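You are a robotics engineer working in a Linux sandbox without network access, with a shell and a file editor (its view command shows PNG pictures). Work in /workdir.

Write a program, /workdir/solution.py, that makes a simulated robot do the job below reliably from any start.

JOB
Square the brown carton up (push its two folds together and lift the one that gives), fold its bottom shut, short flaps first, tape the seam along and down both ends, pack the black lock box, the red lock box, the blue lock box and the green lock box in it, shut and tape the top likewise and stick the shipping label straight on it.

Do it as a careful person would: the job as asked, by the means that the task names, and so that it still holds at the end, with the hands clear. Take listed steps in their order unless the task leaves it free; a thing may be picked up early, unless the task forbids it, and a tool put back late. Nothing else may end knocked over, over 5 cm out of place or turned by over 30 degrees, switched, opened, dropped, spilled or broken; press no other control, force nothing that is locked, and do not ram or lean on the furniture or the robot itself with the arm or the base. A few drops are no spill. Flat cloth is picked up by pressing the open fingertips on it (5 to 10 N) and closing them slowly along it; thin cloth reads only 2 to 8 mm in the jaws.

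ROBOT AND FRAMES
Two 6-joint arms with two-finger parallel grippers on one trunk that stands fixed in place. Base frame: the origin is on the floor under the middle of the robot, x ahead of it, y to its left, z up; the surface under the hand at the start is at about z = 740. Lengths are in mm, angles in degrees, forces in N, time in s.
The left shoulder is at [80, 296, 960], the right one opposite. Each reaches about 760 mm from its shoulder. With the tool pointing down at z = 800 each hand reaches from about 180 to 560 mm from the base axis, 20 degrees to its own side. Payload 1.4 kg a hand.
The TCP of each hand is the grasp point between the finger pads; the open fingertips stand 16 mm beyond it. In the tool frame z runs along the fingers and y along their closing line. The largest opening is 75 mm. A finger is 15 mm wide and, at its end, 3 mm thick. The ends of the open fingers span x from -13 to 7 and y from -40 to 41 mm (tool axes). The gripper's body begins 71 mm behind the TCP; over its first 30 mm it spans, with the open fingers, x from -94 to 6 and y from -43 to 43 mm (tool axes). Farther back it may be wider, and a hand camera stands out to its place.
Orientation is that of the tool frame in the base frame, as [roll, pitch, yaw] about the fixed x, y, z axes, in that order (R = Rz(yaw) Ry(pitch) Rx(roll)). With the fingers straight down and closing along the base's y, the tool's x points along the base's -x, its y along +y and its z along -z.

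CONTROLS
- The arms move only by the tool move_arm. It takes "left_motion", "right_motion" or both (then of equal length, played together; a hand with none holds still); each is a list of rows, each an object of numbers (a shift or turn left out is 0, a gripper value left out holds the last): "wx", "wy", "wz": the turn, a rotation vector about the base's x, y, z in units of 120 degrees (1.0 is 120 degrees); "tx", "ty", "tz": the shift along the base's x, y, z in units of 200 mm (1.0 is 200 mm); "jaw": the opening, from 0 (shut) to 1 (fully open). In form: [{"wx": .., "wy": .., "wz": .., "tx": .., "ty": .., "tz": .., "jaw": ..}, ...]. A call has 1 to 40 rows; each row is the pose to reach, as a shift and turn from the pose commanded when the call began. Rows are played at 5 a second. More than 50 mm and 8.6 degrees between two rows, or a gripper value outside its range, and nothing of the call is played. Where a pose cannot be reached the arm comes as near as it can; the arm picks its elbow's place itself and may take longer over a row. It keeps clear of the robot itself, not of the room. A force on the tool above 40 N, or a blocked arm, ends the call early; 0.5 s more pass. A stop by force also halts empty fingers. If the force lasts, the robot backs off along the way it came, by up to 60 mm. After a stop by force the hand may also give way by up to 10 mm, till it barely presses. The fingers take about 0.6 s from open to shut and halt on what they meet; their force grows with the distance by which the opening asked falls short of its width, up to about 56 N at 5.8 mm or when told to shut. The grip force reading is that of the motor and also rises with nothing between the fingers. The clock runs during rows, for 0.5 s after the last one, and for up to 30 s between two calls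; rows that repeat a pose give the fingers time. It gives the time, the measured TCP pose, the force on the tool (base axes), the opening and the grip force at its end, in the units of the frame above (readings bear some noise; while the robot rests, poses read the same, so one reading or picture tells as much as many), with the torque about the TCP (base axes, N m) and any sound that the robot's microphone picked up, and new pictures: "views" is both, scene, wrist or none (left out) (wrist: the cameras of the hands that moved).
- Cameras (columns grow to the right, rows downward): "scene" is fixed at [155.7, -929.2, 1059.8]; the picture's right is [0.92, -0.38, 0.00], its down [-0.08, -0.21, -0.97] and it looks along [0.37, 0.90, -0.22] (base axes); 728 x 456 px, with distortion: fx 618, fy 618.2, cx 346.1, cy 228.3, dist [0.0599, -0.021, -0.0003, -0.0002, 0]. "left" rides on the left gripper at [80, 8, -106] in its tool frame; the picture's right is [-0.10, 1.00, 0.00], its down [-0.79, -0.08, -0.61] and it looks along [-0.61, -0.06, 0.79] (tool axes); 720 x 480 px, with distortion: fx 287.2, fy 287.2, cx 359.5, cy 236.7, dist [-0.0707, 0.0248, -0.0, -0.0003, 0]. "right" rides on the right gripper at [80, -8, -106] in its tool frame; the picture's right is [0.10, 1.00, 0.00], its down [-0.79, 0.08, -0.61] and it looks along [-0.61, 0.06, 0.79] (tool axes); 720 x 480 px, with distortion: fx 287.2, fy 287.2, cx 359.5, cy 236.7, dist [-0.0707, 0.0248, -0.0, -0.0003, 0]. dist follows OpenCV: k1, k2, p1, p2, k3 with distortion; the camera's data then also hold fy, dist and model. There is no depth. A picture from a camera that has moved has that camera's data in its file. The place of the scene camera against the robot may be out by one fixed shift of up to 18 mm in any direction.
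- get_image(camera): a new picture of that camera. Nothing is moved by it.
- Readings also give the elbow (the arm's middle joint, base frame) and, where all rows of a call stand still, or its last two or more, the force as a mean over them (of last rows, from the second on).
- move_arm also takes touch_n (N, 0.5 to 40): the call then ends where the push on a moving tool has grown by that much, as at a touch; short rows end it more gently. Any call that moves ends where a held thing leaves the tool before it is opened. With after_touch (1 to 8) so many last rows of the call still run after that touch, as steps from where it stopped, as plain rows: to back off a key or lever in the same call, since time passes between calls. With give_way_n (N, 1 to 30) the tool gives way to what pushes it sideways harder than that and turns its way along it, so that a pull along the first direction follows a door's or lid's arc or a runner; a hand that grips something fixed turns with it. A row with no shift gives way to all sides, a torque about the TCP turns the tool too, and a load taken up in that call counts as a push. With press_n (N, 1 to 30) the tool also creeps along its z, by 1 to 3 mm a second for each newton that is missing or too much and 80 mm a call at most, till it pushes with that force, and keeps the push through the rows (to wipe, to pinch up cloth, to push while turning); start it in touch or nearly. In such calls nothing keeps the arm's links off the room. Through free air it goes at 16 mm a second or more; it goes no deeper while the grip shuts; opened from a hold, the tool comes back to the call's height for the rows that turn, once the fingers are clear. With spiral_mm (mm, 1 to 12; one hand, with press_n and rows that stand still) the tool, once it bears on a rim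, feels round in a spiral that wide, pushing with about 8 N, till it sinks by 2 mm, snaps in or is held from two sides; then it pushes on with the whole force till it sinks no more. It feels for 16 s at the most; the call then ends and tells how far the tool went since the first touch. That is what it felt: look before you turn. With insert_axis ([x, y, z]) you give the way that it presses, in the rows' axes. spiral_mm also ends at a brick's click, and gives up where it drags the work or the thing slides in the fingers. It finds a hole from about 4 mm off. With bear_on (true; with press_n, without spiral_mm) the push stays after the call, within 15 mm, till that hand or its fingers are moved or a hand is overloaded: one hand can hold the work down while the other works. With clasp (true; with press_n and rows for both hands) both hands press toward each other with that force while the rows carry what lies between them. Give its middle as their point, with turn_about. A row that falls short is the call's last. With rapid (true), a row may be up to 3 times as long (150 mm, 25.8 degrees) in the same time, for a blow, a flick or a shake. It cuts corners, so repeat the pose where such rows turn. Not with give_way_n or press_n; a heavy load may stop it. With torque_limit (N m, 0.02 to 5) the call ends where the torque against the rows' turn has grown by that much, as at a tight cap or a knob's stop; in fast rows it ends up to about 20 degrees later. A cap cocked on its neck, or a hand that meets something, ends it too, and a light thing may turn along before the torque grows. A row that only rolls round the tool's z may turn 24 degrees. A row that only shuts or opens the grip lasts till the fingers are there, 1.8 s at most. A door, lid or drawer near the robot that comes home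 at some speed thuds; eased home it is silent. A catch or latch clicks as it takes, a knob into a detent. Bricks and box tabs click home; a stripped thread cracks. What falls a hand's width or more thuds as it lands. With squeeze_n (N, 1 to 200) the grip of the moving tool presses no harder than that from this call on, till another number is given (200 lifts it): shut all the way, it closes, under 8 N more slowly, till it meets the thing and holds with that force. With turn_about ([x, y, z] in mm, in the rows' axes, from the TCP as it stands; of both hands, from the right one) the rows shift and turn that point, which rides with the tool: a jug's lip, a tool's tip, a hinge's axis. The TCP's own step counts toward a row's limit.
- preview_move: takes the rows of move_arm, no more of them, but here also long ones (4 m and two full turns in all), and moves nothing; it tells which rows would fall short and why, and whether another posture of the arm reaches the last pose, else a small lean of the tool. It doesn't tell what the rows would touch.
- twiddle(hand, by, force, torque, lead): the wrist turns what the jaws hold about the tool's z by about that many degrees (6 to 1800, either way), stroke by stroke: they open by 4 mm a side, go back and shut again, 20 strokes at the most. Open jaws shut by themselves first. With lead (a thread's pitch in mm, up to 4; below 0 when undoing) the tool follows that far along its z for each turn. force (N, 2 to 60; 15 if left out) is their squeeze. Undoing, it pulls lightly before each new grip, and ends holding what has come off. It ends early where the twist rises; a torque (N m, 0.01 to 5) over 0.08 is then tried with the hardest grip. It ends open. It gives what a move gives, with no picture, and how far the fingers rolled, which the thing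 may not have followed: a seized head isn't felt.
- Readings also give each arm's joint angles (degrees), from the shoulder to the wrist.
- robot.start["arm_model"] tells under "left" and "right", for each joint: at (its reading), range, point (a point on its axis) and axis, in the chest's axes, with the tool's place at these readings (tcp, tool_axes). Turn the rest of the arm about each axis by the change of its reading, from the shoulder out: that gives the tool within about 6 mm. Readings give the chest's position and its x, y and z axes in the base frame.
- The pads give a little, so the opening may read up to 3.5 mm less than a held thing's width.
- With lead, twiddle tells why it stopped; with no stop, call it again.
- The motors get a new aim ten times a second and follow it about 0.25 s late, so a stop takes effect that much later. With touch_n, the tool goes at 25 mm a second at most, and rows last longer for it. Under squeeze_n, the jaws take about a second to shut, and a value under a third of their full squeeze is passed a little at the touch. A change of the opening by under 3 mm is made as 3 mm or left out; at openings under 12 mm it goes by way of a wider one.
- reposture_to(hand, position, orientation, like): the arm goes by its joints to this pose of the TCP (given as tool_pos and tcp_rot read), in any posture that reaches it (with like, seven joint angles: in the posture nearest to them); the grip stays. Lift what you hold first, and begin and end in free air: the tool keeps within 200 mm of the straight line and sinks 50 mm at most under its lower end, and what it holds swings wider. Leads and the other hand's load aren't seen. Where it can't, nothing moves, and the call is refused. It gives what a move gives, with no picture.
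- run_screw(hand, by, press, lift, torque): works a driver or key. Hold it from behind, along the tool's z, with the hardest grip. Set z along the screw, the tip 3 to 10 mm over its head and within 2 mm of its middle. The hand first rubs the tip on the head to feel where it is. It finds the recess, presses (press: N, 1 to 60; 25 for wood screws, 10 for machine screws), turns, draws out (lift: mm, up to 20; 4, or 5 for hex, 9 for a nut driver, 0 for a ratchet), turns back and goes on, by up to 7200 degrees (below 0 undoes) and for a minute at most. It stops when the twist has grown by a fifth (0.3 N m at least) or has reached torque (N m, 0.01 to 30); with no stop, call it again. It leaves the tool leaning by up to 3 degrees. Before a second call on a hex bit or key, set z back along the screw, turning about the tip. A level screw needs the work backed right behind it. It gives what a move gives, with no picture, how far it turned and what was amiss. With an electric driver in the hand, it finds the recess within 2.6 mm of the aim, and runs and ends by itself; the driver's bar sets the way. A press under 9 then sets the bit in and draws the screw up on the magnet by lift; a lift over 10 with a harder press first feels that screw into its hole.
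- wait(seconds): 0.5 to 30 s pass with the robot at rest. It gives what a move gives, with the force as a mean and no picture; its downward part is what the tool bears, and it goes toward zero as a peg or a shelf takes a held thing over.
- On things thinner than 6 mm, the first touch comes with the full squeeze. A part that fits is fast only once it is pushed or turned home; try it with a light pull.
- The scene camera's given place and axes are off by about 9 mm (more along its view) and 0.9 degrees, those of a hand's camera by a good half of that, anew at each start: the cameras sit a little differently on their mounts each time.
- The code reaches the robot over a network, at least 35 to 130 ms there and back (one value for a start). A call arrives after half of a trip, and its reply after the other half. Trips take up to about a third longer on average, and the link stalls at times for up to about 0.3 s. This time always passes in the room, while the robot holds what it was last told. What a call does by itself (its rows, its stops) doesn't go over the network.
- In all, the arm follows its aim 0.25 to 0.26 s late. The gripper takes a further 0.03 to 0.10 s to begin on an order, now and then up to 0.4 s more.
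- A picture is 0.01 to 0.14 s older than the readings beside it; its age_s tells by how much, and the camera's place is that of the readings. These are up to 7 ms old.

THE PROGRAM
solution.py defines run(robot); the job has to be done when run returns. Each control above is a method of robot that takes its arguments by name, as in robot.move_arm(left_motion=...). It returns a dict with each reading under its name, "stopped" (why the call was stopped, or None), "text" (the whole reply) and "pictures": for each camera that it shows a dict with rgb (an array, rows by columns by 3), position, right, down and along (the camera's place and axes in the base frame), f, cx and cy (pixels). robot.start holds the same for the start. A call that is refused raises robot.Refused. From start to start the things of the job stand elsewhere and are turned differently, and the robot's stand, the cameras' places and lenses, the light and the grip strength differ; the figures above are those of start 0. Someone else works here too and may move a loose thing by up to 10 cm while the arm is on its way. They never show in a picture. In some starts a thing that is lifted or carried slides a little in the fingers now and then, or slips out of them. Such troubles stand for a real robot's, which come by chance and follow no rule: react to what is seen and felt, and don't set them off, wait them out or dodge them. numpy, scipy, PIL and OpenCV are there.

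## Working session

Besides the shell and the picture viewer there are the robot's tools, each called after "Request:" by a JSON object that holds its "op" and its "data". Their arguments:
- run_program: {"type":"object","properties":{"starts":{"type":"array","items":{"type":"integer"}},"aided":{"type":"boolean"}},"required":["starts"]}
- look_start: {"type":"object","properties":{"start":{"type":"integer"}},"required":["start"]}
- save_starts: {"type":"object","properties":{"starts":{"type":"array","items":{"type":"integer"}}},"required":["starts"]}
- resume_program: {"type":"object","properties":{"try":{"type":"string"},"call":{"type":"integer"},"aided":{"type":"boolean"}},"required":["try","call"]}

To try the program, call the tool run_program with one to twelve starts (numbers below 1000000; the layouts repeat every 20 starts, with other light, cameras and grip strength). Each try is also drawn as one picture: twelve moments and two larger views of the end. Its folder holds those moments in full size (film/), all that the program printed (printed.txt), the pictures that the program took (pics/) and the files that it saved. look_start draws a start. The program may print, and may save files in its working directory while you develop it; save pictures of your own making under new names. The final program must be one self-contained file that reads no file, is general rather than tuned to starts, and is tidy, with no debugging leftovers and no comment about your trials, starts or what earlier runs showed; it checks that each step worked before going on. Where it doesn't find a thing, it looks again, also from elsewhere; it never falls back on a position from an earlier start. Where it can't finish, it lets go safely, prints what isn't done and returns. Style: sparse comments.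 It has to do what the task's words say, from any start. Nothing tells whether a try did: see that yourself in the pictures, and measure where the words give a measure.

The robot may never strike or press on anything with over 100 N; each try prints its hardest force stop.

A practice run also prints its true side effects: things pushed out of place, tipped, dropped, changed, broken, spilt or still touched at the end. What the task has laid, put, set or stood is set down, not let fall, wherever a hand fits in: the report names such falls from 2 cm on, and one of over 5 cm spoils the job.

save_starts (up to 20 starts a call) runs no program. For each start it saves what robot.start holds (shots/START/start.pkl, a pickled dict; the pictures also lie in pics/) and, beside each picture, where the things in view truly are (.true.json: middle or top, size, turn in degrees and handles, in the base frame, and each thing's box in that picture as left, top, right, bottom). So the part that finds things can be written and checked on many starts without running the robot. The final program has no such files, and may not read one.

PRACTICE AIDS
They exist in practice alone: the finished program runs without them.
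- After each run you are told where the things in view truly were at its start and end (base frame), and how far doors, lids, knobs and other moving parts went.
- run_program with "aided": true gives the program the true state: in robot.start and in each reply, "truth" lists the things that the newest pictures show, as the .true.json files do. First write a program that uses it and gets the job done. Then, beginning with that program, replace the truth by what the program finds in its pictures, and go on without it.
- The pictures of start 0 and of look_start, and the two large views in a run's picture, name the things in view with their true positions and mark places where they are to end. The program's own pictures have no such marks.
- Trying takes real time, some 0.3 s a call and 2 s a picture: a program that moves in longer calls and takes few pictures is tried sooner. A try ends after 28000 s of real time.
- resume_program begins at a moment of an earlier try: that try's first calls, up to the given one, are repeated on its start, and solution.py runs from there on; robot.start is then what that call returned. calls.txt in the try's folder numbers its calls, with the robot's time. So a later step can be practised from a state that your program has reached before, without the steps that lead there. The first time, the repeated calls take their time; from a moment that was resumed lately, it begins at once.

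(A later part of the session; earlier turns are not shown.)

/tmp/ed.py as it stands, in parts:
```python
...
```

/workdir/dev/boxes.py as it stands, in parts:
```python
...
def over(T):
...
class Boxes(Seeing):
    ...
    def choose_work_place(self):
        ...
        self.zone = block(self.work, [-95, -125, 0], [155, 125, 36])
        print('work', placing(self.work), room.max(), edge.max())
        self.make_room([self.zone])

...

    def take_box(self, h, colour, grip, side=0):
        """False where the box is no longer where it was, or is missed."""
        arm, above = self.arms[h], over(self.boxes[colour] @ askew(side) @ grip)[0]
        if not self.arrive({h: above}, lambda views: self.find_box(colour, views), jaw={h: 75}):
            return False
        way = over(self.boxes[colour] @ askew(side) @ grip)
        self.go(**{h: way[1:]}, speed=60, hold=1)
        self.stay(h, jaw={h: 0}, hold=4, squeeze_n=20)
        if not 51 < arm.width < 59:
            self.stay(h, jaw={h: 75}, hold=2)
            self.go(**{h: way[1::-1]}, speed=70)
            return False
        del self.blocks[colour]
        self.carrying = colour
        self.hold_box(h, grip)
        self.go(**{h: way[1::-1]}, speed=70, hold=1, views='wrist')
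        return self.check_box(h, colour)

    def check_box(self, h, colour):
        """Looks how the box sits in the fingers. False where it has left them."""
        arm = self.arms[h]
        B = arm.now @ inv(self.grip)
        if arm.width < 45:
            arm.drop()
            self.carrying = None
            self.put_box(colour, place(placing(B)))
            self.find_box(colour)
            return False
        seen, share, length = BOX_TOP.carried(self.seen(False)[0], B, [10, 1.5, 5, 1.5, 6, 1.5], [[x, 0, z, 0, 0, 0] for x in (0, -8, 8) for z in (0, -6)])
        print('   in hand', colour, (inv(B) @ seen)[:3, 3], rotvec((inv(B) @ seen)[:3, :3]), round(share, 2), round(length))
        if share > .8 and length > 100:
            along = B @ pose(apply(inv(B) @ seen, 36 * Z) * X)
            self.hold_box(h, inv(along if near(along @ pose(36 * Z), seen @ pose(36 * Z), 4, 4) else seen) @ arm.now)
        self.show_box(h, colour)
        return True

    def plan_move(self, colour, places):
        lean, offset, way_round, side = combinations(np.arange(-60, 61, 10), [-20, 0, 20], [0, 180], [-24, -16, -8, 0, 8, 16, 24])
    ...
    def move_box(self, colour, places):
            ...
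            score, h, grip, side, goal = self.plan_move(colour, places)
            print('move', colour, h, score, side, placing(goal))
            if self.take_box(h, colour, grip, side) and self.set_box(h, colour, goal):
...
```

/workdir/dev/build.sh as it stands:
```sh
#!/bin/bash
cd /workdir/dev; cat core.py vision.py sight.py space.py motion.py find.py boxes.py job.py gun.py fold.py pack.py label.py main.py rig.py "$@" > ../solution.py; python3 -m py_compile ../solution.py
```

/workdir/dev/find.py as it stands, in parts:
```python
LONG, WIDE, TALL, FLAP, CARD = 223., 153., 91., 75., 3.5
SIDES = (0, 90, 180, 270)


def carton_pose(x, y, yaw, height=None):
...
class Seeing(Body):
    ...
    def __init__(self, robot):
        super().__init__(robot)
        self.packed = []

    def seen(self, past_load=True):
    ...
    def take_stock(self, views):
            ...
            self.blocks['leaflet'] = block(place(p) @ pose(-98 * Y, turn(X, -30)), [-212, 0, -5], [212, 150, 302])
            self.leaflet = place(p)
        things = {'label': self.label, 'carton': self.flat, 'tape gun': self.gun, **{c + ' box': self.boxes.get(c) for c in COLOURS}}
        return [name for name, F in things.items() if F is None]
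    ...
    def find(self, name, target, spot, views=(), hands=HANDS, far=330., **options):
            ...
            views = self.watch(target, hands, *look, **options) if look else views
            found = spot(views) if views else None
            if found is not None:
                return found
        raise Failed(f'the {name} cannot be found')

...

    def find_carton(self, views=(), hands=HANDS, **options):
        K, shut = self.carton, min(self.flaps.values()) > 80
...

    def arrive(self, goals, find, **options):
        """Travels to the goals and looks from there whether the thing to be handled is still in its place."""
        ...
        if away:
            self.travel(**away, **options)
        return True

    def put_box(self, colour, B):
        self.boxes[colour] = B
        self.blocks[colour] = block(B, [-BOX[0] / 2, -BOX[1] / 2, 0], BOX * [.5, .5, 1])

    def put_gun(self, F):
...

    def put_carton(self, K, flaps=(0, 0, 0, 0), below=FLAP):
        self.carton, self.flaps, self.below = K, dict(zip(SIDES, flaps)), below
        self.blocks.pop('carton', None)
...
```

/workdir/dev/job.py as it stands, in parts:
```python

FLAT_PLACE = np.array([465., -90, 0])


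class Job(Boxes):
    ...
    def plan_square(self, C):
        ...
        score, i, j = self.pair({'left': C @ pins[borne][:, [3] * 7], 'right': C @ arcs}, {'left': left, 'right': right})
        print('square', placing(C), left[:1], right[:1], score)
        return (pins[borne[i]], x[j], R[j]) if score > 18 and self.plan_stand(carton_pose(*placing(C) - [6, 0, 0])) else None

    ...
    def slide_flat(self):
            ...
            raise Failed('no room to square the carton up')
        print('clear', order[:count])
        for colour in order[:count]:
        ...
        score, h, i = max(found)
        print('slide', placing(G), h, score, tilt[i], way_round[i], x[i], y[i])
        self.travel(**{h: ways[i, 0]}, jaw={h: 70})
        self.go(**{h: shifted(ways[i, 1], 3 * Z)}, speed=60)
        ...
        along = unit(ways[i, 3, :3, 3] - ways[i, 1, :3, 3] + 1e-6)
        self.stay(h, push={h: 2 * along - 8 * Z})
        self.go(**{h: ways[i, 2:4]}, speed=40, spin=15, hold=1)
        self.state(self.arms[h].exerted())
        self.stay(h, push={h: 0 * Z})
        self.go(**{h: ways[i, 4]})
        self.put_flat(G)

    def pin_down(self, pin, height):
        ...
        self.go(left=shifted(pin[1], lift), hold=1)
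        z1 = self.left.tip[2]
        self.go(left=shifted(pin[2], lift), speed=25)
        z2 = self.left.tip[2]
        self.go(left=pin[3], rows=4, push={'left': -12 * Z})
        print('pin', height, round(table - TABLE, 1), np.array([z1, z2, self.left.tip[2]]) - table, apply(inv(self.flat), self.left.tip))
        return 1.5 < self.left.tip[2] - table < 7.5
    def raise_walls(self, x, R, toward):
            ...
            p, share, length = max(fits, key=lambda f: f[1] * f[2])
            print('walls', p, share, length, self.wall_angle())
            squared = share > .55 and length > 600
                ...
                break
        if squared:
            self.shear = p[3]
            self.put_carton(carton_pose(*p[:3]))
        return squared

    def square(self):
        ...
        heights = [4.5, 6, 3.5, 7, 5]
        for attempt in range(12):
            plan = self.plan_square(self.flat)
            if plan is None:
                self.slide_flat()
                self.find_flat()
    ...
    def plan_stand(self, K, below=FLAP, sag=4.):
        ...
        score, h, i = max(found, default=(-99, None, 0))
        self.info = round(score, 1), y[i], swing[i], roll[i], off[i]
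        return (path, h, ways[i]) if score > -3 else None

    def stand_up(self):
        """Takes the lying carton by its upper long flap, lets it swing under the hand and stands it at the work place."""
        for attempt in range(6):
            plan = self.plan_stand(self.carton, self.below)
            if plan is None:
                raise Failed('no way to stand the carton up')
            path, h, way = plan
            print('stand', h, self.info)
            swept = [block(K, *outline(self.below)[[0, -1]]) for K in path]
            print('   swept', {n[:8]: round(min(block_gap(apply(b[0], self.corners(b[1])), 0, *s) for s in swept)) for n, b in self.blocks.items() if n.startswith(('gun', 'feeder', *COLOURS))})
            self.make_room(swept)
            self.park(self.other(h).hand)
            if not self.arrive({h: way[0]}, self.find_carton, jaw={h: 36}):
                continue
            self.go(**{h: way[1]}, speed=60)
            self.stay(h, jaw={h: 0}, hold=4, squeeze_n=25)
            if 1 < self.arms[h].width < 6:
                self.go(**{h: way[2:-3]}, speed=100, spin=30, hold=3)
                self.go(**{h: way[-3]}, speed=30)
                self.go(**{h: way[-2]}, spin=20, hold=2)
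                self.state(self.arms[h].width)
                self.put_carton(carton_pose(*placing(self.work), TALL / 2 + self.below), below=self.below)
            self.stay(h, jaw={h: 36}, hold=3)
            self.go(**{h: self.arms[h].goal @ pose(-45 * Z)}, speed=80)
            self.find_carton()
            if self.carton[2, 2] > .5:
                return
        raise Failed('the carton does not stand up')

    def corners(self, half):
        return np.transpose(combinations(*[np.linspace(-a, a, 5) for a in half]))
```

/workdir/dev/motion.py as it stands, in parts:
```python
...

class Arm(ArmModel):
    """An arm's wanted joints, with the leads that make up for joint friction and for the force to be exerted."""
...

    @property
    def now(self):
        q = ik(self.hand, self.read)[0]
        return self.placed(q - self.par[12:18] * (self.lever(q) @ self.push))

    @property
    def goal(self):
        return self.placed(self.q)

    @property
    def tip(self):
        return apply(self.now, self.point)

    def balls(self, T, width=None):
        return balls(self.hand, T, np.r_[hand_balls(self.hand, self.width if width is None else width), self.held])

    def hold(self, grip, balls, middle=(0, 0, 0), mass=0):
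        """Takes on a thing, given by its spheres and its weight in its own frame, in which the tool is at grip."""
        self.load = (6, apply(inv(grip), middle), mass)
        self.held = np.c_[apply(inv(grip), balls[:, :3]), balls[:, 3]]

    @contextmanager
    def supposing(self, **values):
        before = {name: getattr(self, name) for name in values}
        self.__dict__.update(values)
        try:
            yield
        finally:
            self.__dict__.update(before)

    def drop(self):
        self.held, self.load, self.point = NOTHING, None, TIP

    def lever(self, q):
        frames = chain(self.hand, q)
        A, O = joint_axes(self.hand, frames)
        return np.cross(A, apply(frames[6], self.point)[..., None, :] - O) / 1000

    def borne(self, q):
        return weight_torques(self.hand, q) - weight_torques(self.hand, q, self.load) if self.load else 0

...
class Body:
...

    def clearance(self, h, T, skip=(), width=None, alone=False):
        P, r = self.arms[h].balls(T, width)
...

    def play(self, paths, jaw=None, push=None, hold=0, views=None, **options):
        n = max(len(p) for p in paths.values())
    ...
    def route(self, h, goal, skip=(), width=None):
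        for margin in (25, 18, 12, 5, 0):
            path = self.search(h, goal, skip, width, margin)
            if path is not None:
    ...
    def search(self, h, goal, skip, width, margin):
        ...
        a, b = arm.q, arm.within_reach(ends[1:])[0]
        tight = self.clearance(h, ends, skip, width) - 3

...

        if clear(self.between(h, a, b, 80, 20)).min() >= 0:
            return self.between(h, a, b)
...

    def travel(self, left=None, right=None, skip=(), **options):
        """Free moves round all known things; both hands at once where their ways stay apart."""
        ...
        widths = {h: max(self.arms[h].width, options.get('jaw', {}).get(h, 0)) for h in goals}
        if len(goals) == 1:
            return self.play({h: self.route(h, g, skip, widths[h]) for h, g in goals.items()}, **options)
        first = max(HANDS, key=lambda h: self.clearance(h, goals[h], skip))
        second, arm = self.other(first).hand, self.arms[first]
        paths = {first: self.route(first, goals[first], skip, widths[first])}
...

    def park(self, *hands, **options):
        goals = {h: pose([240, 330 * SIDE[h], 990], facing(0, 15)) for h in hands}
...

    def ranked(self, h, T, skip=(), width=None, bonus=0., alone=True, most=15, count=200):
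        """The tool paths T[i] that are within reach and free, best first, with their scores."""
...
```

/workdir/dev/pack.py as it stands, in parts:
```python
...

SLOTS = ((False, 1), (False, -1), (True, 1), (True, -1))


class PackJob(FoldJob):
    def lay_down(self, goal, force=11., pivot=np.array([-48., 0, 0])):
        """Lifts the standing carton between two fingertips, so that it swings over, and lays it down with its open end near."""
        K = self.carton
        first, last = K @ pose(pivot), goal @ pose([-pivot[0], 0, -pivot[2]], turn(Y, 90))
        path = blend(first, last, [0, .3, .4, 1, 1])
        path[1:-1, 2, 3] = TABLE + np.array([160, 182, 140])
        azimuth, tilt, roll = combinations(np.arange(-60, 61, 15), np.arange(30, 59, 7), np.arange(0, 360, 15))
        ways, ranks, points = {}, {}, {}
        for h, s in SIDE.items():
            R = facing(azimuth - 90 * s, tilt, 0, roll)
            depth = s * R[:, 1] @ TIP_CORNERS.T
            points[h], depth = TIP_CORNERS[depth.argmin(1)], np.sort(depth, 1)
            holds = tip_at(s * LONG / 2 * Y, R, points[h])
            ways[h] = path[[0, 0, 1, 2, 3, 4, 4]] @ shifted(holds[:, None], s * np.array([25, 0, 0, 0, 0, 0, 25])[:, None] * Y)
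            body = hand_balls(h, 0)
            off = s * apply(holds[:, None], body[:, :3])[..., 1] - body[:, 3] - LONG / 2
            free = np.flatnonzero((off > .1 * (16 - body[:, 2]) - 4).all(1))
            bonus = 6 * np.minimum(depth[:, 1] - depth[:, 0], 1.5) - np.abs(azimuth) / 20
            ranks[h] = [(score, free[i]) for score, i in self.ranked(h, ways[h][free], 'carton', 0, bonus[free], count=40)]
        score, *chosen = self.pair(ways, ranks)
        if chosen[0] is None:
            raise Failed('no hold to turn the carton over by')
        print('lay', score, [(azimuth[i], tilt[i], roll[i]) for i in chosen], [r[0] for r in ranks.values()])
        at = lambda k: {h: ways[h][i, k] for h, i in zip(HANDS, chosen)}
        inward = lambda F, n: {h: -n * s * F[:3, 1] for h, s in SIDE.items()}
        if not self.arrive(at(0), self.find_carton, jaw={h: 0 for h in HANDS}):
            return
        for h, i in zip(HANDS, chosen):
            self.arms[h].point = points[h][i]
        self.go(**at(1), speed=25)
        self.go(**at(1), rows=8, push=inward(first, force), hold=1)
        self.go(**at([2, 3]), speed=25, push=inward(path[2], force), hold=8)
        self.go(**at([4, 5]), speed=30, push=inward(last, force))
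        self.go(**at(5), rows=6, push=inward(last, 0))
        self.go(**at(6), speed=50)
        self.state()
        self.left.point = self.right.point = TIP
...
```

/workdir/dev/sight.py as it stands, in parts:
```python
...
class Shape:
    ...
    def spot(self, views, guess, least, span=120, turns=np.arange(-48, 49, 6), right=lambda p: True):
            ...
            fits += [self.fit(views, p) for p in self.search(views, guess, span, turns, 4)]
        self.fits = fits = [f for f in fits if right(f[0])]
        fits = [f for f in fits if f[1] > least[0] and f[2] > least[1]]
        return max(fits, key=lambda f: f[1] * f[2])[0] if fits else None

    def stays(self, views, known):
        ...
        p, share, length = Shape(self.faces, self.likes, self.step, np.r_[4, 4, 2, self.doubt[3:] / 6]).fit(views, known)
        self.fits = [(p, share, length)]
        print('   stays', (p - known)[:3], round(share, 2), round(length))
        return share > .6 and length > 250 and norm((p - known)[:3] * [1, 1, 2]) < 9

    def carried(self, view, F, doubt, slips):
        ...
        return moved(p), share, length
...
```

```bash
cd /workdir/dev; cat > /tmp/p.py <<'E'
from ed import *
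# motion
rep('motion.py','''    def balls(self, T, width=None):
''','''    @property
    def idle(self):
        return self.load is None and not self.push.any() and not .8 < self.width < 8

    def balls(self, T, width=None):
''')
sub('motion.py','    def clearance(','    def play(','''    def gaps(self, h, T, skip=(), width=None, alone=False):
        """Room between an arm and each thing, itself and, last, the other arm."""
        P, r = self.arms[h].balls(T, width)
        gaps = [block_gap(P[..., 4:, :], r[4:], *b) for name, b in self.blocks.items() if not name.startswith(skip)]
        gaps.append(ball_gap(P[..., :4, :], r[:4], P[..., 9:, :], r[9:]) + 10)
        if not alone:
            gaps.append(ball_gap(*guarded(P, r), *guarded(*self.other(h).balls(self.other(h).goal))) - 15)
        return np.array(gaps)

    def clearance(self, *args):
        return self.gaps(*args).min(0)

''')
rep('motion.py','''        for margin in (25, 18, 12, 5, 0):
            path''','''        print('   TIGHT', h, self.count, self.gaps(h, goal, skip, width).argmin(), self.clearance(h, goal, skip, width).round()) if self.clearance(h, goal, skip, width) < -3 else 0  # dev
        for margin in (25, 18, 12, 5, 0) if self.clearance(h, goal, skip, width) > -14 else ():
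            path''')
sub('motion.py','        tight = self.clearance(h, ends','        if clear(self.between','''        tight = self.gaps(h, ends, skip, width)[:, None] - 3

        def clear(q):
            T = arm.placed(q)
            need = (tight + margin / 80 * norm(T[:, None, :3, 3] - ends[:, :3, 3], axis=-1)).min(2)
            return (self.gaps(h, T, skip, width) - np.minimum(need, margin)).min(0)

''')
rep('motion.py','''        if len(goals) == 1:
            return self.play({h: self.route(h, g, skip, widths[h]) for h, g in goals.items()}, **options)
''','''        if len(goals) == 1:
            (h, goal), = goals.items()
            return self.play({h: self.free_route(h, goal, skip, widths[h])}, **options)
''')
rep('motion.py','''    def travel(self, left''','''    def free_route(self, h, goal, skip, width):
        """A route, for which the other arm steps aside if it is idle and in the way."""
        arm, other = self.arms[h], self.other(h)
        if other.idle:
            if self.gaps(h, goal, skip, width)[-1] > 8:
                with suppress(Failed):
                    return self.route(h, goal, skip, width)
            with arm.supposing(q=arm.joints(goal)):
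                aside = self.resting_pose(other.hand)
            print('   aside', other.hand, self.count, aside[:3, 3])  # dev
            self.play({other.hand: self.route(other.hand, aside)})
        return self.route(h, goal, skip, width)

    def travel(self, left''')
sub('motion.py','    def park(','    def ranked(','''    def resting_pose(self, h):
        return RESTS[h][np.argmax(np.minimum(self.clearance(h, RESTS[h]), 35))]

    def park(self, *hands):
        goals = {h: self.resting_pose(h) for h in hands if apart(self.arms[h].goal, RESTS[h])[0].min() > 5}
        if goals:
            self.travel(**goals)

''')
rep('motion.py','''class Arm(ArmModel):''','''RESTS = {h: pose([60, 300 * s, 0], turn(Z, s * np.arange(0, 81, 10))) @ pose([180, 30 * s, 990], facing(0, 15)) for h, s in SIDE.items()}


class Arm(ArmModel):''')
# find
rep('find.py','''SIDES = (0, 90, 180, 270)
''','''SIDES = (0, 90, 180, 270)
OPEN, SHUT = (0, 0, 0, 0), (90, 90, 90, 90)
''')
rep('find.py','''        self.packed = []
''','''        self.carton, self.taped, self.packed = None, 0, []
''')
rep('find.py','''            found = spot(views) if views else None
            if found is not None:
                return found
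''','''            for some in [views] * bool(views) + [[view] for view in views] * (len(views) > 1):
                found = spot(some)
                if found is not None:
                    return found
''')
sub('find.py','    def find_carton(','    def arrive(','''    @property
    def lying(self):
        return self.carton[2, 2] < .5

    @property
    def shut(self):
        return min(self.flaps.values()) > 80

    @property
    def carton_place(self):
        return np.array([*self.carton[:2, 3], bearing(self.carton[:3, 1]) - 90])

    def put_fitted(self, p, lying, below):
        self.shear = p[3]
        self.put_carton(carton_pose(*p[:3], None if lying else TALL / 2 + below), p[4:], below)

    def find_carton(self, views=(), hands=HANDS):
        K, guess = self.carton, [*self.carton_place, self.shear, *self.flaps.values()]
        shape = carton_shape(self.lying, self.below, self.shut)
        self.shape = shape  # dev
        if not (views and shape.stays(views, guess)):
            p = self.find('carton', K[:3, 3], lambda views: shape.spot(views, guess, (.6, 400)), (), hands, 380.)
            self.put_fitted(p, self.lying, self.below)
        return near(K, self.carton, 10, 4)

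    def inspect_carton(self):
        """Finds the carton however it may have come to rest and however its flaps stand."""
        below = 2 if self.taped else FLAP
        postures = [(self.lying, self.below, self.flaps.values())] + [(False, below, flaps) for flaps in (OPEN, (0, 70, 0, 70), (45, 80, 45, 80))]
        postures += [] if self.packed else [(True, below, OPEN), (False, FLAP, SHUT)]
        merit = lambda fit: fit[1] ** 2 * fit[2]

        def spot(views):
            fits = []
            for lying, below, flaps in postures:
                shape = carton_shape(lying, below, min(flaps) > 80)
                p = shape.spot(views, [*self.carton_place, 0, *flaps], (.3, 300), 140)
                fits += [] if p is None else [(*shape.fit(views, p), lying, below)]
            best = max(fits, key=merit, default=(None, 0))
            for k in range(4, 8) if fits else ():
                tries = [np.where(np.arange(8) == k, angle, best[0]) for angle in (0, 22, 45, 68, 90)]
                best = max([best] + [(*carton_shape(*best[3:], min(p[4:]) > 80).fit(views, p), *best[3:]) for p in tries], key=merit)
            print('   inspect', self.count, [(round(f[1], 2), round(f[2])) for f in fits], best)  # dev
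            return best if best[1] > .6 else None

        p, share, length, lying, below = self.find('carton', self.carton[:3, 3], spot, far=400.)
        self.put_fitted(p, lying, below)
        self.state()  # dev

''')
rep('find.py','''            self.travel(**away, **options)
''','''            self.travel(**away, hold=2, views='wrist', **options)
''')
rep('find.py','''    def put_carton(self, K, flaps=(0, 0, 0, 0), below=FLAP):
        self.carton,''','''    def put_carton(self, K, flaps=OPEN, below=FLAP):
        for colour in self.packed:
            self.boxes[colour] = K @ inv(self.carton) @ self.boxes[colour]
            self.put_box(colour, self.boxes[colour])
        self.carton,''')
rep('find.py','''            self.boxes[colour] = K @ inv(self.carton) @ self.boxes[colour]
            self.put_box(colour, self.boxes[colour])
''','''            self.put_box(colour, K @ inv(self.carton) @ self.boxes[colour])
''')
rep('find.py','''        self.blocks[colour] = block(B, [-BOX[0] / 2, -BOX[1] / 2, 0], BOX * [.5, .5, 1])
''','''        self.blocks[colour] = block(B, BOX * [-.5, -.5, 0], BOX * [.5, .5, 1])
''')
rep('find.py','''            self.leaflet = place(p)
''','''            self.leaflet = place(p)  # dev
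''')
E
PYTHONPATH=. python3 /tmp/p.py; grep -n "COLOURS" *.py | grep -v "^e[0-9]\|_old\|^rig" | cut -c1-170
```

```text
boxes.py:39:        skip = ('carton', 'platform', *COLOURS)
boxes.py:48:        for colour in sorted(set(COLOURS) & set(self.blocks), key=lambda c: self.box_gap(self.boxes[c], blocks)):
find.py:54:COLOURS = ('black', 'red', 'blue', 'green')
find.py:128:        things = {'label': self.label, 'carton': self.flat, 'tape gun': self.gun, **{c + ' box': self.boxes.get(c) for c in COLOURS}}
job.py:47:        order, blocks = sorted(COLOURS, key=lambda c: self.box_gap(self.boxes[c], [zone])), self.blocks
job.py:163:            found += [(score, h, free[i]) for score, i in self.ranked(h, ways[free], ('carton', *COLOURS), 20, bonus, count=40)]
job.py:177:            print('   swept', {n[:8]: round(min(block_gap(apply(b[0], self.corners(b[1])), 0, *s) for s in swept)) for n, b in self.blocks.items() if n.startsw
label.py:34:        found = self.ranked('left', ways, ('label', 'table', *COLOURS), 40, ease, most=6)
main.py:16:        elif self.carrying in COLOURS:
pack.py:168:        for colour, slot in zip(COLOURS, SLOTS):
pack.py:174:        for colour in COLOURS:
```

```bash
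cd /workdir/dev; cat > /tmp/p.py <<'E'
from ed import *
rep('sight.py','def carried(self, view, F,','def carried(self, views, F,')
rep('sight.py','free.fit([view], np.array','free.fit(views, np.array')
rep('sight.py','''        self.fits = fits = [f for f in fits if right(f[0])]
''','''        fits = [f for f in fits if right(f[0])]
        self.fits = fits  # dev
''')
rep('sight.py','''        self.fits = [(p, share, length)]
        print('   stays', (p - known)[:3], round(share, 2), round(length))
''','''        self.fits = [(p, share, length)]  # dev
        print('   stays', (p - known)[:3], round(share, 2), round(length))  # dev
''')
rep('motion.py','''    @property
    def idle(self):''','''    @property
    def lag(self):
        return apply(self.goal, self.point) - self.tip

    @property
    def idle(self):''')
# boxes
rep('boxes.py','''        print('work', placing(self.work), room.max(), edge.max())
''','''        print('work', placing(self.work), room.max(), edge.max())  # dev
''')
rep('boxes.py','sorted(set(COLOURS) & set(self.blocks), key','sorted(set(COLOURS) - set(self.packed), key')
sub('boxes.py','    def take_box(','    def plan_move(','''    def take_box(self, h, colour, grip, side=0):
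        """False where the box is no longer where it was, or is missed."""
        arm, above = self.arms[h], over(self.boxes[colour] @ askew(side) @ grip)[0]
        if not self.arrive({h: above}, lambda views: self.find_box(colour, views), jaw={h: 75}):
            return False
        B, share, length = BOX_TOP.carried([v for v in self.seen() if v.hand == h], self.boxes[colour], [8, 8, 5, .1, .1, 3], np.zeros((1, 6)))
        print('   close', (B - self.boxes[colour])[:3, 3], round(share, 2), round(length))  # dev
        way = over((B if share > .8 and length > 200 else self.boxes[colour]) @ askew(side) @ grip)
        self.go(**{h: way[1:]}, speed=60, hold=1)
        if norm(arm.lag) < 12:
            self.stay(h, jaw={h: 0}, hold=4, squeeze_n=20)
        if not 51 < arm.width < 59:
            self.stay(h, jaw={h: 75}, hold=2)
            self.go(**{h: way[1::-1]}, speed=70)
            return False
        del self.blocks[colour]
        self.carrying = colour
        self.hold_box(h, grip)
        self.go(**{h: way[1::-1]}, speed=70, hold=1, views='wrist')
        self.check_box(h)
        return True

    def check_box(self, h):
        """Looks how the box sits in the fingers."""
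        arm = self.arms[h]
        if arm.width < 45:
            raise Failed(f'the {self.carrying} box has left the fingers')
        B, slips = arm.now @ inv(self.grip), [[x, 0, z, 0, 0, 0] for x in (0, -8, 8) for z in (0, -6)]
        seen, share, length = BOX_TOP.carried(self.seen(False), B, [10, 1.5, 5, 1.5, 6, 1.5], slips)
        print('   in hand', self.carrying, (inv(B) @ seen)[:3, 3], rotvec((inv(B) @ seen)[:3, :3]), round(share, 2), round(length))  # dev
        if share > .8 and length > 100:
            along = B @ pose(apply(inv(B) @ seen, 36 * Z) * X)
            self.hold_box(h, inv(along if near(along @ pose(36 * Z), seen @ pose(36 * Z), 5, 6) else seen) @ arm.now)
        self.show_box(h, self.carrying)  # dev

''')
sub('boxes.py','''            print('move', colour''',None,'''            print('move', colour, h, score, side, placing(goal))  # dev
            if self.take_box(h, colour, grip, side):
                return self.set_box(h, goal)
        raise Failed(f'the {colour} box cannot be taken')

    def set_box(self, h, goal):
        colour = self.carrying
        self.travel(**{h: over(goal @ self.grip)[0]}, views='wrist')
        self.check_box(h)
        way = over(goal @ self.grip)
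        self.go(**{h: way[1:]}, speed=50, hold=1)
        self.release(h, 75)
        self.put_box(colour, goal)
        self.go(**{h: way[1::-1]}, speed=80, hold=1, views='wrist')
        self.find_box(colour, self.seen())
''')
# job
rep('job.py',"""        print('square', placing(C), left[:1], right[:1], score)
""","""        print('square', placing(C), left[:1], right[:1], score)  # dev
""")
rep('job.py',"print('clear', order[:count])","print('clear', order[:count])  # dev")
rep('job.py',"way_round[i], x[i], y[i])\n","way_round[i], x[i], y[i])  # dev\n")
sub('job.py',"        self.stay(h, push={h: 2 * along - 8 * Z})","        self.stay(h, push={h: 0 * Z})","""        self.stay(h, push={h: 2 * along - 8 * Z})
        self.go(**{h: ways[i, 2:4]}, speed=40, spin=15, hold=1)
        for pull in (3.5, 5, 6.5, 8):
            self.state(self.arms[h].lag, self.arms[h].exerted())  # dev
            if self.arms[h].lag @ along > 4:
                self.go(**{h: ways[i, 3]}, rows=3, push={h: pull * along - 8 * Z}, hold=1)
""")
rep('job.py',"        z1 = self.left.tip[2]\n","")
rep('job.py',"        z2 = self.left.tip[2]\n","")
rep('job.py',"np.array([z1, z2, self.left.tip[2]]) - table, apply(inv(self.flat), self.left.tip))","round(self.left.tip[2] - table, 1), apply(inv(self.flat), self.left.tip))  # dev")
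rep('job.py',"        self.state()\n        for hold","        self.state()  # dev\n        for hold")
rep('job.py',"self.wall_angle())","self.wall_angle())  # dev")
rep('job.py',"""        for attempt in range(12):
            plan = self.plan_square""","""        for attempt in range(12):
            if self.carton is not None:
                return self.find_carton()
            plan = self.plan_square""")
rep('job.py',"""            if squared:
                return self.find_carton()
            heights = np.roll(heights, -1)
            self.find_flat()
""","""            if not squared:
                heights = np.roll(heights, -1)
                self.find_flat()
""")
rep('job.py',"        self.info = round(score, 1), y[i], swing[i], roll[i], off[i]\n","        self.info = round(score, 1), y[i], swing[i], roll[i], off[i]  # dev\n")
sub('job.py',"    def stand_up(self):",None,'''    def stand_up(self):
        """Takes the lying carton by its upper long flap, lets it swing under the hand and stands it at the work place."""
        plan = self.plan_stand(self.carton, self.below)
        if plan is None:
            return self.shift_carton(self.work @ pose(36 * X))
        path, h, way = plan
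        print('stand', h, self.info)  # dev
        self.make_room([block(K, *outline(self.below)[[0, -1]]) for K in path])
        self.park(self.other(h).hand)
        if not self.arrive({h: way[0]}, self.find_carton, jaw={h: 36}):
            return
        self.go(**{h: way[1]}, speed=60)
        self.stay(h, jaw={h: 0}, hold=4, squeeze_n=25)
        if 1 < self.arms[h].width < 6:
            self.put_carton(carton_pose(*placing(self.work), TALL / 2 + self.below), below=self.below)
            self.go(**{h: way[2:-3]}, speed=100, spin=30, hold=3)
            self.go(**{h: way[-3]}, speed=30)
            self.go(**{h: way[-2]}, spin=20, hold=2)
            self.state(self.arms[h].width)  # dev
            if self.arms[h].width < 1:
                raise Failed('the carton has left the fingers')
        self.stay(h, jaw={h: 36}, hold=3)
        self.go(**{h: self.arms[h].goal @ pose(-45 * Z)}, speed=80)
        self.find_carton()

    def clasp(self, path, legs, goal, below, force=11.):
        """Takes the carton's end walls between two fingertips at the first of these frames and carries it through the others, leg by leg."""
        azimuth, tilt, roll = combinations(np.arange(-60, 61, 15), np.arange(30, 59, 7), np.arange(0, 360, 15))
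        ways, ranks, points = {}, {}, {}
        for h, s in SIDE.items():
            R = facing(azimuth - 90 * s, tilt, 0, roll)
            depth = s * R[:, 1] @ TIP_CORNERS.T
            points[h], depth = TIP_CORNERS[depth.argmin(1)], np.sort(depth, 1)
            holds = tip_at(s * LONG / 2 * Y, R, points[h])
            aside = shifted(holds, 25 * s * Y)
            ways[h] = np.concatenate([path @ holds[:, None], path[[0, -1]] @ aside[:, None]], 1)
            body = hand_balls(h, 0)
            off = s * apply(holds[:, None], body[:, :3])[..., 1] - body[:, 3] - LONG / 2
            free = np.flatnonzero((off > .1 * (16 - body[:, 2]) - 4).all(1))
            bonus = 6 * np.minimum(depth[:, 1] - depth[:, 0], 1.5) - np.abs(azimuth) / 20
            ranks[h] = [(score, free[i]) for score, i in self.ranked(h, ways[h][free], ('carton', *self.packed), 0, bonus[free], count=40)]
        score, *chosen = self.pair(ways, ranks)
        if chosen[0] is None:
            raise Failed('no hold to carry the carton by')
        print('lay', score, [(azimuth[i], tilt[i], roll[i]) for i in chosen], [r[0] for r in ranks.values()])  # dev
        at = lambda k: {h: ways[h][i, k] for h, i in zip(HANDS, chosen)}
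        inward = lambda k, n: {h: -n * s * path[k, :3, 1] for h, s in SIDE.items()}
        if not self.arrive(at(-2), self.find_carton, jaw={h: 0 for h in HANDS}):
            return
        for h, i in zip(HANDS, chosen):
            self.arms[h].point = points[h][i]
        self.go(**at(0), speed=25)
        for leg, hold in (([0], 1), *legs):
            self.go(**at(leg), speed=28, spin=12, rows=8, push=inward(leg[-1], force), hold=hold)
            self.state(self.count, self.left.lag, self.right.lag)  # dev
            if abs(norm(self.left.tip - self.right.tip) - LONG) > 18:
                raise Failed('the carton has left the fingertips')
        self.go(**at(len(path) - 1), rows=6, push=inward(-1, 0))
        self.go(**at(-1), speed=50)
        self.left.point = self.right.point = TIP
        self.put_carton(goal, OPEN if below != self.below else self.flaps.values(), below)
        self.find_carton()

    def shift_carton(self, F):
        """Slides the carton over the table to a place."""
        height = max(self.carton[2, 3], TABLE + 70)
        start = place(self.carton_place)
        self.make_room([self.zone])
        self.clasp(shifted(blend(start, F, [0, .5, 1]), (height - TABLE) * Z), [([1, 2], 2)], F @ inv(start) @ self.carton, self.below)

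    def lay_down(self, pivot=-40.):
        """Lifts the standing carton off its middle, so that it swings over, and lays it down with its open end near."""
        goal = carton_pose(*placing(self.work @ pose(36 * X)))
        path = blend(self.carton @ pose(pivot * X), goal @ pose(-pivot * X, turn(Y, 90)), [0, .3, .4, 1, 1])
        path[1:-1, 2, 3] = TABLE + np.array([156, 178, 134])
        self.make_room([self.zone])
        self.clasp(path, [([1, 2], 8), ([3, 4], 0)], goal, 2)

    def set_up(self):
        """Brings the carton to stand at the work place, with the end that is to be worked on up."""
        for attempt in range(8):
            if self.lying:
                self.stand_up()
            elif self.taped and self.below == FLAP:
                self.lay_down()
            elif not near(place(self.carton_place), self.work, 45, 12):
                self.shift_carton(self.work)
            else:
                return
        raise Failed('the carton does not stand in its place')
''')
rep('job.py',"""FLAT_PLACE = np.array([465., -90, 0])
""","""FLAT_PLACE = np.array([465., -90, 0])
TIP_CORNERS = np.array([[x, y, 16.] for x in (-7, 6.5) for y in (-3, 3)])
""")
open('/workdir/dev/pack.py','w').write('''

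SLOTS = ((False, 1), (False, -1), (True, 1), (True, -1))


class PackJob(FoldJob):
    def inside(self, x, y, z, tilt, yaw):
        """A box in the carton, by its middle and that middle's height over the floor."""
        x, y, z, tilt, yaw = np.broadcast_arrays(x, y, z + FLOOR - TALL / 2 - self.below, tilt, yaw)
        return self.carton @ pose(np.stack([x, y, z], -1), turn(-Y, tilt) @ turn(Z, yaw)) @ pose(-18 * Z)

    def in_carton(self, B):
        return apply(inv(self.carton), apply(B, 18 * Z))

    def slot_ways(self, slot, grips):
        """For each grip, the best way of lowering a box into a corner of the carton: score, grip, the box's way and the least gap on it."""
        (far, end), arm = slot, self.right
        x, y, tilt, way_round, layer = (a[:, None] for a in combinations(
            [22, 28, 34] if far else [-18, -12, -6], [54] if end > 0 else np.arange(-60, -46, 3), [10, 15, 20] if far else [-4, 0, 4], [90, -90], [0, 37]))
        share, heights = np.array([0, .35, .75, 1, 1]), np.array([195, 145, 100, 62, 21]) + layer * np.array([0, 0, 0, .4, 1])
        B = self.inside(x * share, y * (.6 + .4 * share), heights + np.abs(tilt) / 2, 15 + (tilt - 15) * np.minimum(1.6 * share, 1), way_round)
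        walls = [b for name, b in self.blocks.items() if name.startswith(('carton wall', 'carton flap', *self.packed))]
        loose = self.box_gap(B, walls).min(1)
        usable = (layer[:, 0] > 0) == (loose[layer[:, 0] == 0].max() < -3)
        others = tuple(name for name in self.blocks if not name.startswith(('carton wall', 'carton flap', 'leaflet', *self.packed)))
        found = []
        for grip in grips:
            room = arm.room(B @ grip).min(1)
            i = np.flatnonzero((room > 1) & usable)
            if len(i):
                with arm.supposing(held=NOTHING):
                    gap = self.clearance('right', B[i] @ grip, others, 63, True).min(1)
                score = np.minimum(gap, 7) + np.minimum(loose[i], 7) + np.minimum(room[i], 8) / 2 - np.abs(tilt[i, 0]) / 10 - x[i, 0] * (not far) / 8
                k = score.argmax()
                found.append((score[k], grip, B[i[k]], min(gap[k], loose[i[k]])))
                self.info = np.array([gap[k], loose[i[k]], room[i[k]], x[i[k], 0], y[i[k], 0], tilt[i[k], 0], way_round[i[k], 0], layer[i[k], 0]])  # dev
        if not found:
            raise Failed('no way into the carton')
        return sorted(found, key=lambda f: -f[0])

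    def draw_near(self, colour):
        """The shut fingers draw a box to the near wall."""
        x, y, z = self.in_carton(self.boxes[colour])
        tilt, lean, off, way_round = (a[:, None] for a in combinations([0, 4, 8, 12], np.arange(0, 25, 4), np.arange(-20, 21, 5), [90, -90]))
        tips = np.stack(np.broadcast_arrays([x + 20, x + 42, x + 42, -16, -6, -6], (y + off) * [.6, 1, 1, 1, 1, .6], z + np.array([150, 40, 6, 6, 40, 150])), -1)
        ways = self.carton @ tip_at(tips, turn(-Y, np.maximum(tilt, [8, 0, 0, 0, 0, 0])) @ turn(Z, way_round) @ turn(-Y, lean) @ axes(-Z, x=X))
        gap = self.clearance('right', ways, ('carton inside', colour), 0, True).min(1)
        aside = np.maximum(np.abs(off - way_round / 15) - 8, 0)[:, 0]
        i = np.argmax(np.where(self.right.room(ways).min(1) > 1, np.minimum(gap, 6) - aside / 2, -99))
        print('draw', gap[i], [a[i, 0] for a in (tilt, lean, off, way_round)])  # dev
        if not self.arrive({'right': ways[i, 0]}, self.find_carton, jaw={'right': 0}):
            return
        self.go(right=ways[i, 1:3], speed=90, hold=1)
        if norm(self.right.lag) < 12:
            self.go(right=ways[i, 3], speed=35, push={'right': -self.carton[:3, 0]}, hold=2)
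            self.state('drawn', apply(inv(self.carton), self.right.tip), self.right.exerted())  # dev
            self.go(right=ways[i, 4:], speed=110, push={'right': 0 * Z})
            self.put_box(colour, self.inside(-45, y, 18, 0, 90))
        else:
            self.go(right=ways[i, 1::-1], speed=110)

    def look_inside(self):
        """Finds the carton and the boxes on its floor anew."""
        self.find_carton()
        K, unseen = self.carton, list(self.packed)
        panels = [(K @ flap_pose(side, 0), K @ flap_pose(side, angle), (LONG if side % 180 == 0 else WIDE) / 2) for side, angle in self.flaps.items()]
        for look in ((250, 85, 0), (260, 75, 50), (260, 75, -50)):
            for view in self.watch(apply(K, -10 * Z), ('right',), *look) if unseen else ():
                view.hide(pose(), [np.r_[apply(W, [[0, -a, -TALL], [0, a, -TALL]]), apply(F, [[0, -a, FLAP], [0, a, FLAP]])]
                                   for W, F, a in panels if apply(inv(W), view.T[:3, 3])[0] > 0], 3)
                for colour in list(unseen):
                    others = [self.boxes[c][:2, 3] for c in self.packed if c != colour]
                    right = lambda p: all(norm(p[:2] - q) > 48 for q in others) and (np.abs(self.in_carton(place(p))[:2]) < [55, 85]).all()
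                    p = PACKED_TOP.spot([view], placing(self.boxes[colour]), (.75, 100), 60, np.arange(-45, 46, 7.5), right)
                    print('   inside', self.count, colour, [(round(f[1], 2), round(f[2])) for f in PACKED_TOP.fits])  # dev
                    if p is not None:
                        self.put_box(colour, place(p, TABLE + FLOOR))
                        unseen.remove(colour)
        self.show_packed()  # dev
        print('unseen', unseen)  # dev

    def pack_box(self, colour, slot):
        lean, offset = combinations([16, 20, 24], [-28, -20, -12, -4, 4])
        for attempt in range(8):
            self.set_up()
            options = [(o[0] - abs(apply(o[1], TIP)[0]) / 30, o[1]) for o in self.slot_ways(slot, box_grip(lean, offset, 0, 16))]
            score, grips = map(np.array, zip(*sorted((o for o in options if o[0] > max(o[0] for o in options) - 1.5), key=lambda o: -o[0])))
            both = (pose(R=turn(Z, [0, 180.]))[:, None] @ grips).reshape(-1, 4, 4)
            found = self.ranked('right', over(self.boxes[colour] @ both), (colour, 'table'), 75, np.tile(score, 2), most=10)
            if not found:
                self.move_box(colour, self.free_places(colour, [block(self.carton, *outline(self.below)[[0, -1]])], grips[0]))
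                continue
            twin, i = divmod(found[0][1], len(grips))
            self.put_box(colour, self.boxes[colour] @ pose(R=turn(Z, 180. * twin)))
            self.park('left')
            if self.take_box('right', colour, grips[i]):
                if self.enter(slot, -2 - 3 * attempt):
                    return
                self.set_box('right', self.boxes[colour])
        raise Failed(f'the {colour} box cannot be packed')

    def enter(self, slot, least):
        """Lowers the box in the hand into the carton. False where there is no way in as it sits in the fingers."""
        for attempt in range(5):
            score, grip, way, gap = self.slot_ways(slot, [self.grip])[0]
            print('slot', self.carrying, round(score, 1), self.info, apply(grip, TIP), rotvec(grip[:3, :3] @ axes(-Z, x=X).T))  # dev
            if gap < least:
                return False
            there = self.arrive({'right': way[0] @ grip}, self.find_carton)
            self.check_box('right')
            if there and near(grip, self.grip, 3, 3):
                way = way @ self.grip
                self.go(right=way[1:4], speed=70, spin=25)
                if norm(self.right.lag) < 12:
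                    self.leave_box(way)
                    return True
                self.go(right=way[2::-1], speed=70, spin=25)
                self.inspect_carton()
        return False

    def leave_box(self, way):
        colour = self.carrying
        self.go(right=way[4], speed=40, hold=1)
        self.show_box('right', colour)  # dev
        B = self.right.now @ inv(self.grip)
        self.release('right', 63)
        self.put_box(colour, place([*apply(B, 18 * Z)[:2], bearing(B[:3, 0])], TABLE + FLOOR))
        self.packed.append(colour)
        self.go(right=way[3::-1], speed=110)

    def seek_box(self, colour):
        """Finds a box that has left the fingers, on the table or in the carton."""
        with suppress(Failed):
            self.find_box(colour)
        if self.taped and (np.abs(self.in_carton(self.boxes[colour])[:2]) < [WIDE / 2, LONG / 2]).all():
            self.packed.append(colour)
            self.look_inside()

    def pack(self):
        for colour, (far, end) in zip(COLOURS, SLOTS):
            if colour not in self.packed:
                self.pack_box(colour, (far, end))
                if far:
                    self.look_inside()
            for attempt in range(3):
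                if not far and len(self.packed) < 3 and -36 < self.in_carton(self.boxes[colour])[0] < 20:
                    self.draw_near(colour)
                    self.look_inside()
''')
E
PYTHONPATH=. python3 /tmp/p.py
```

```text
(no output)
```

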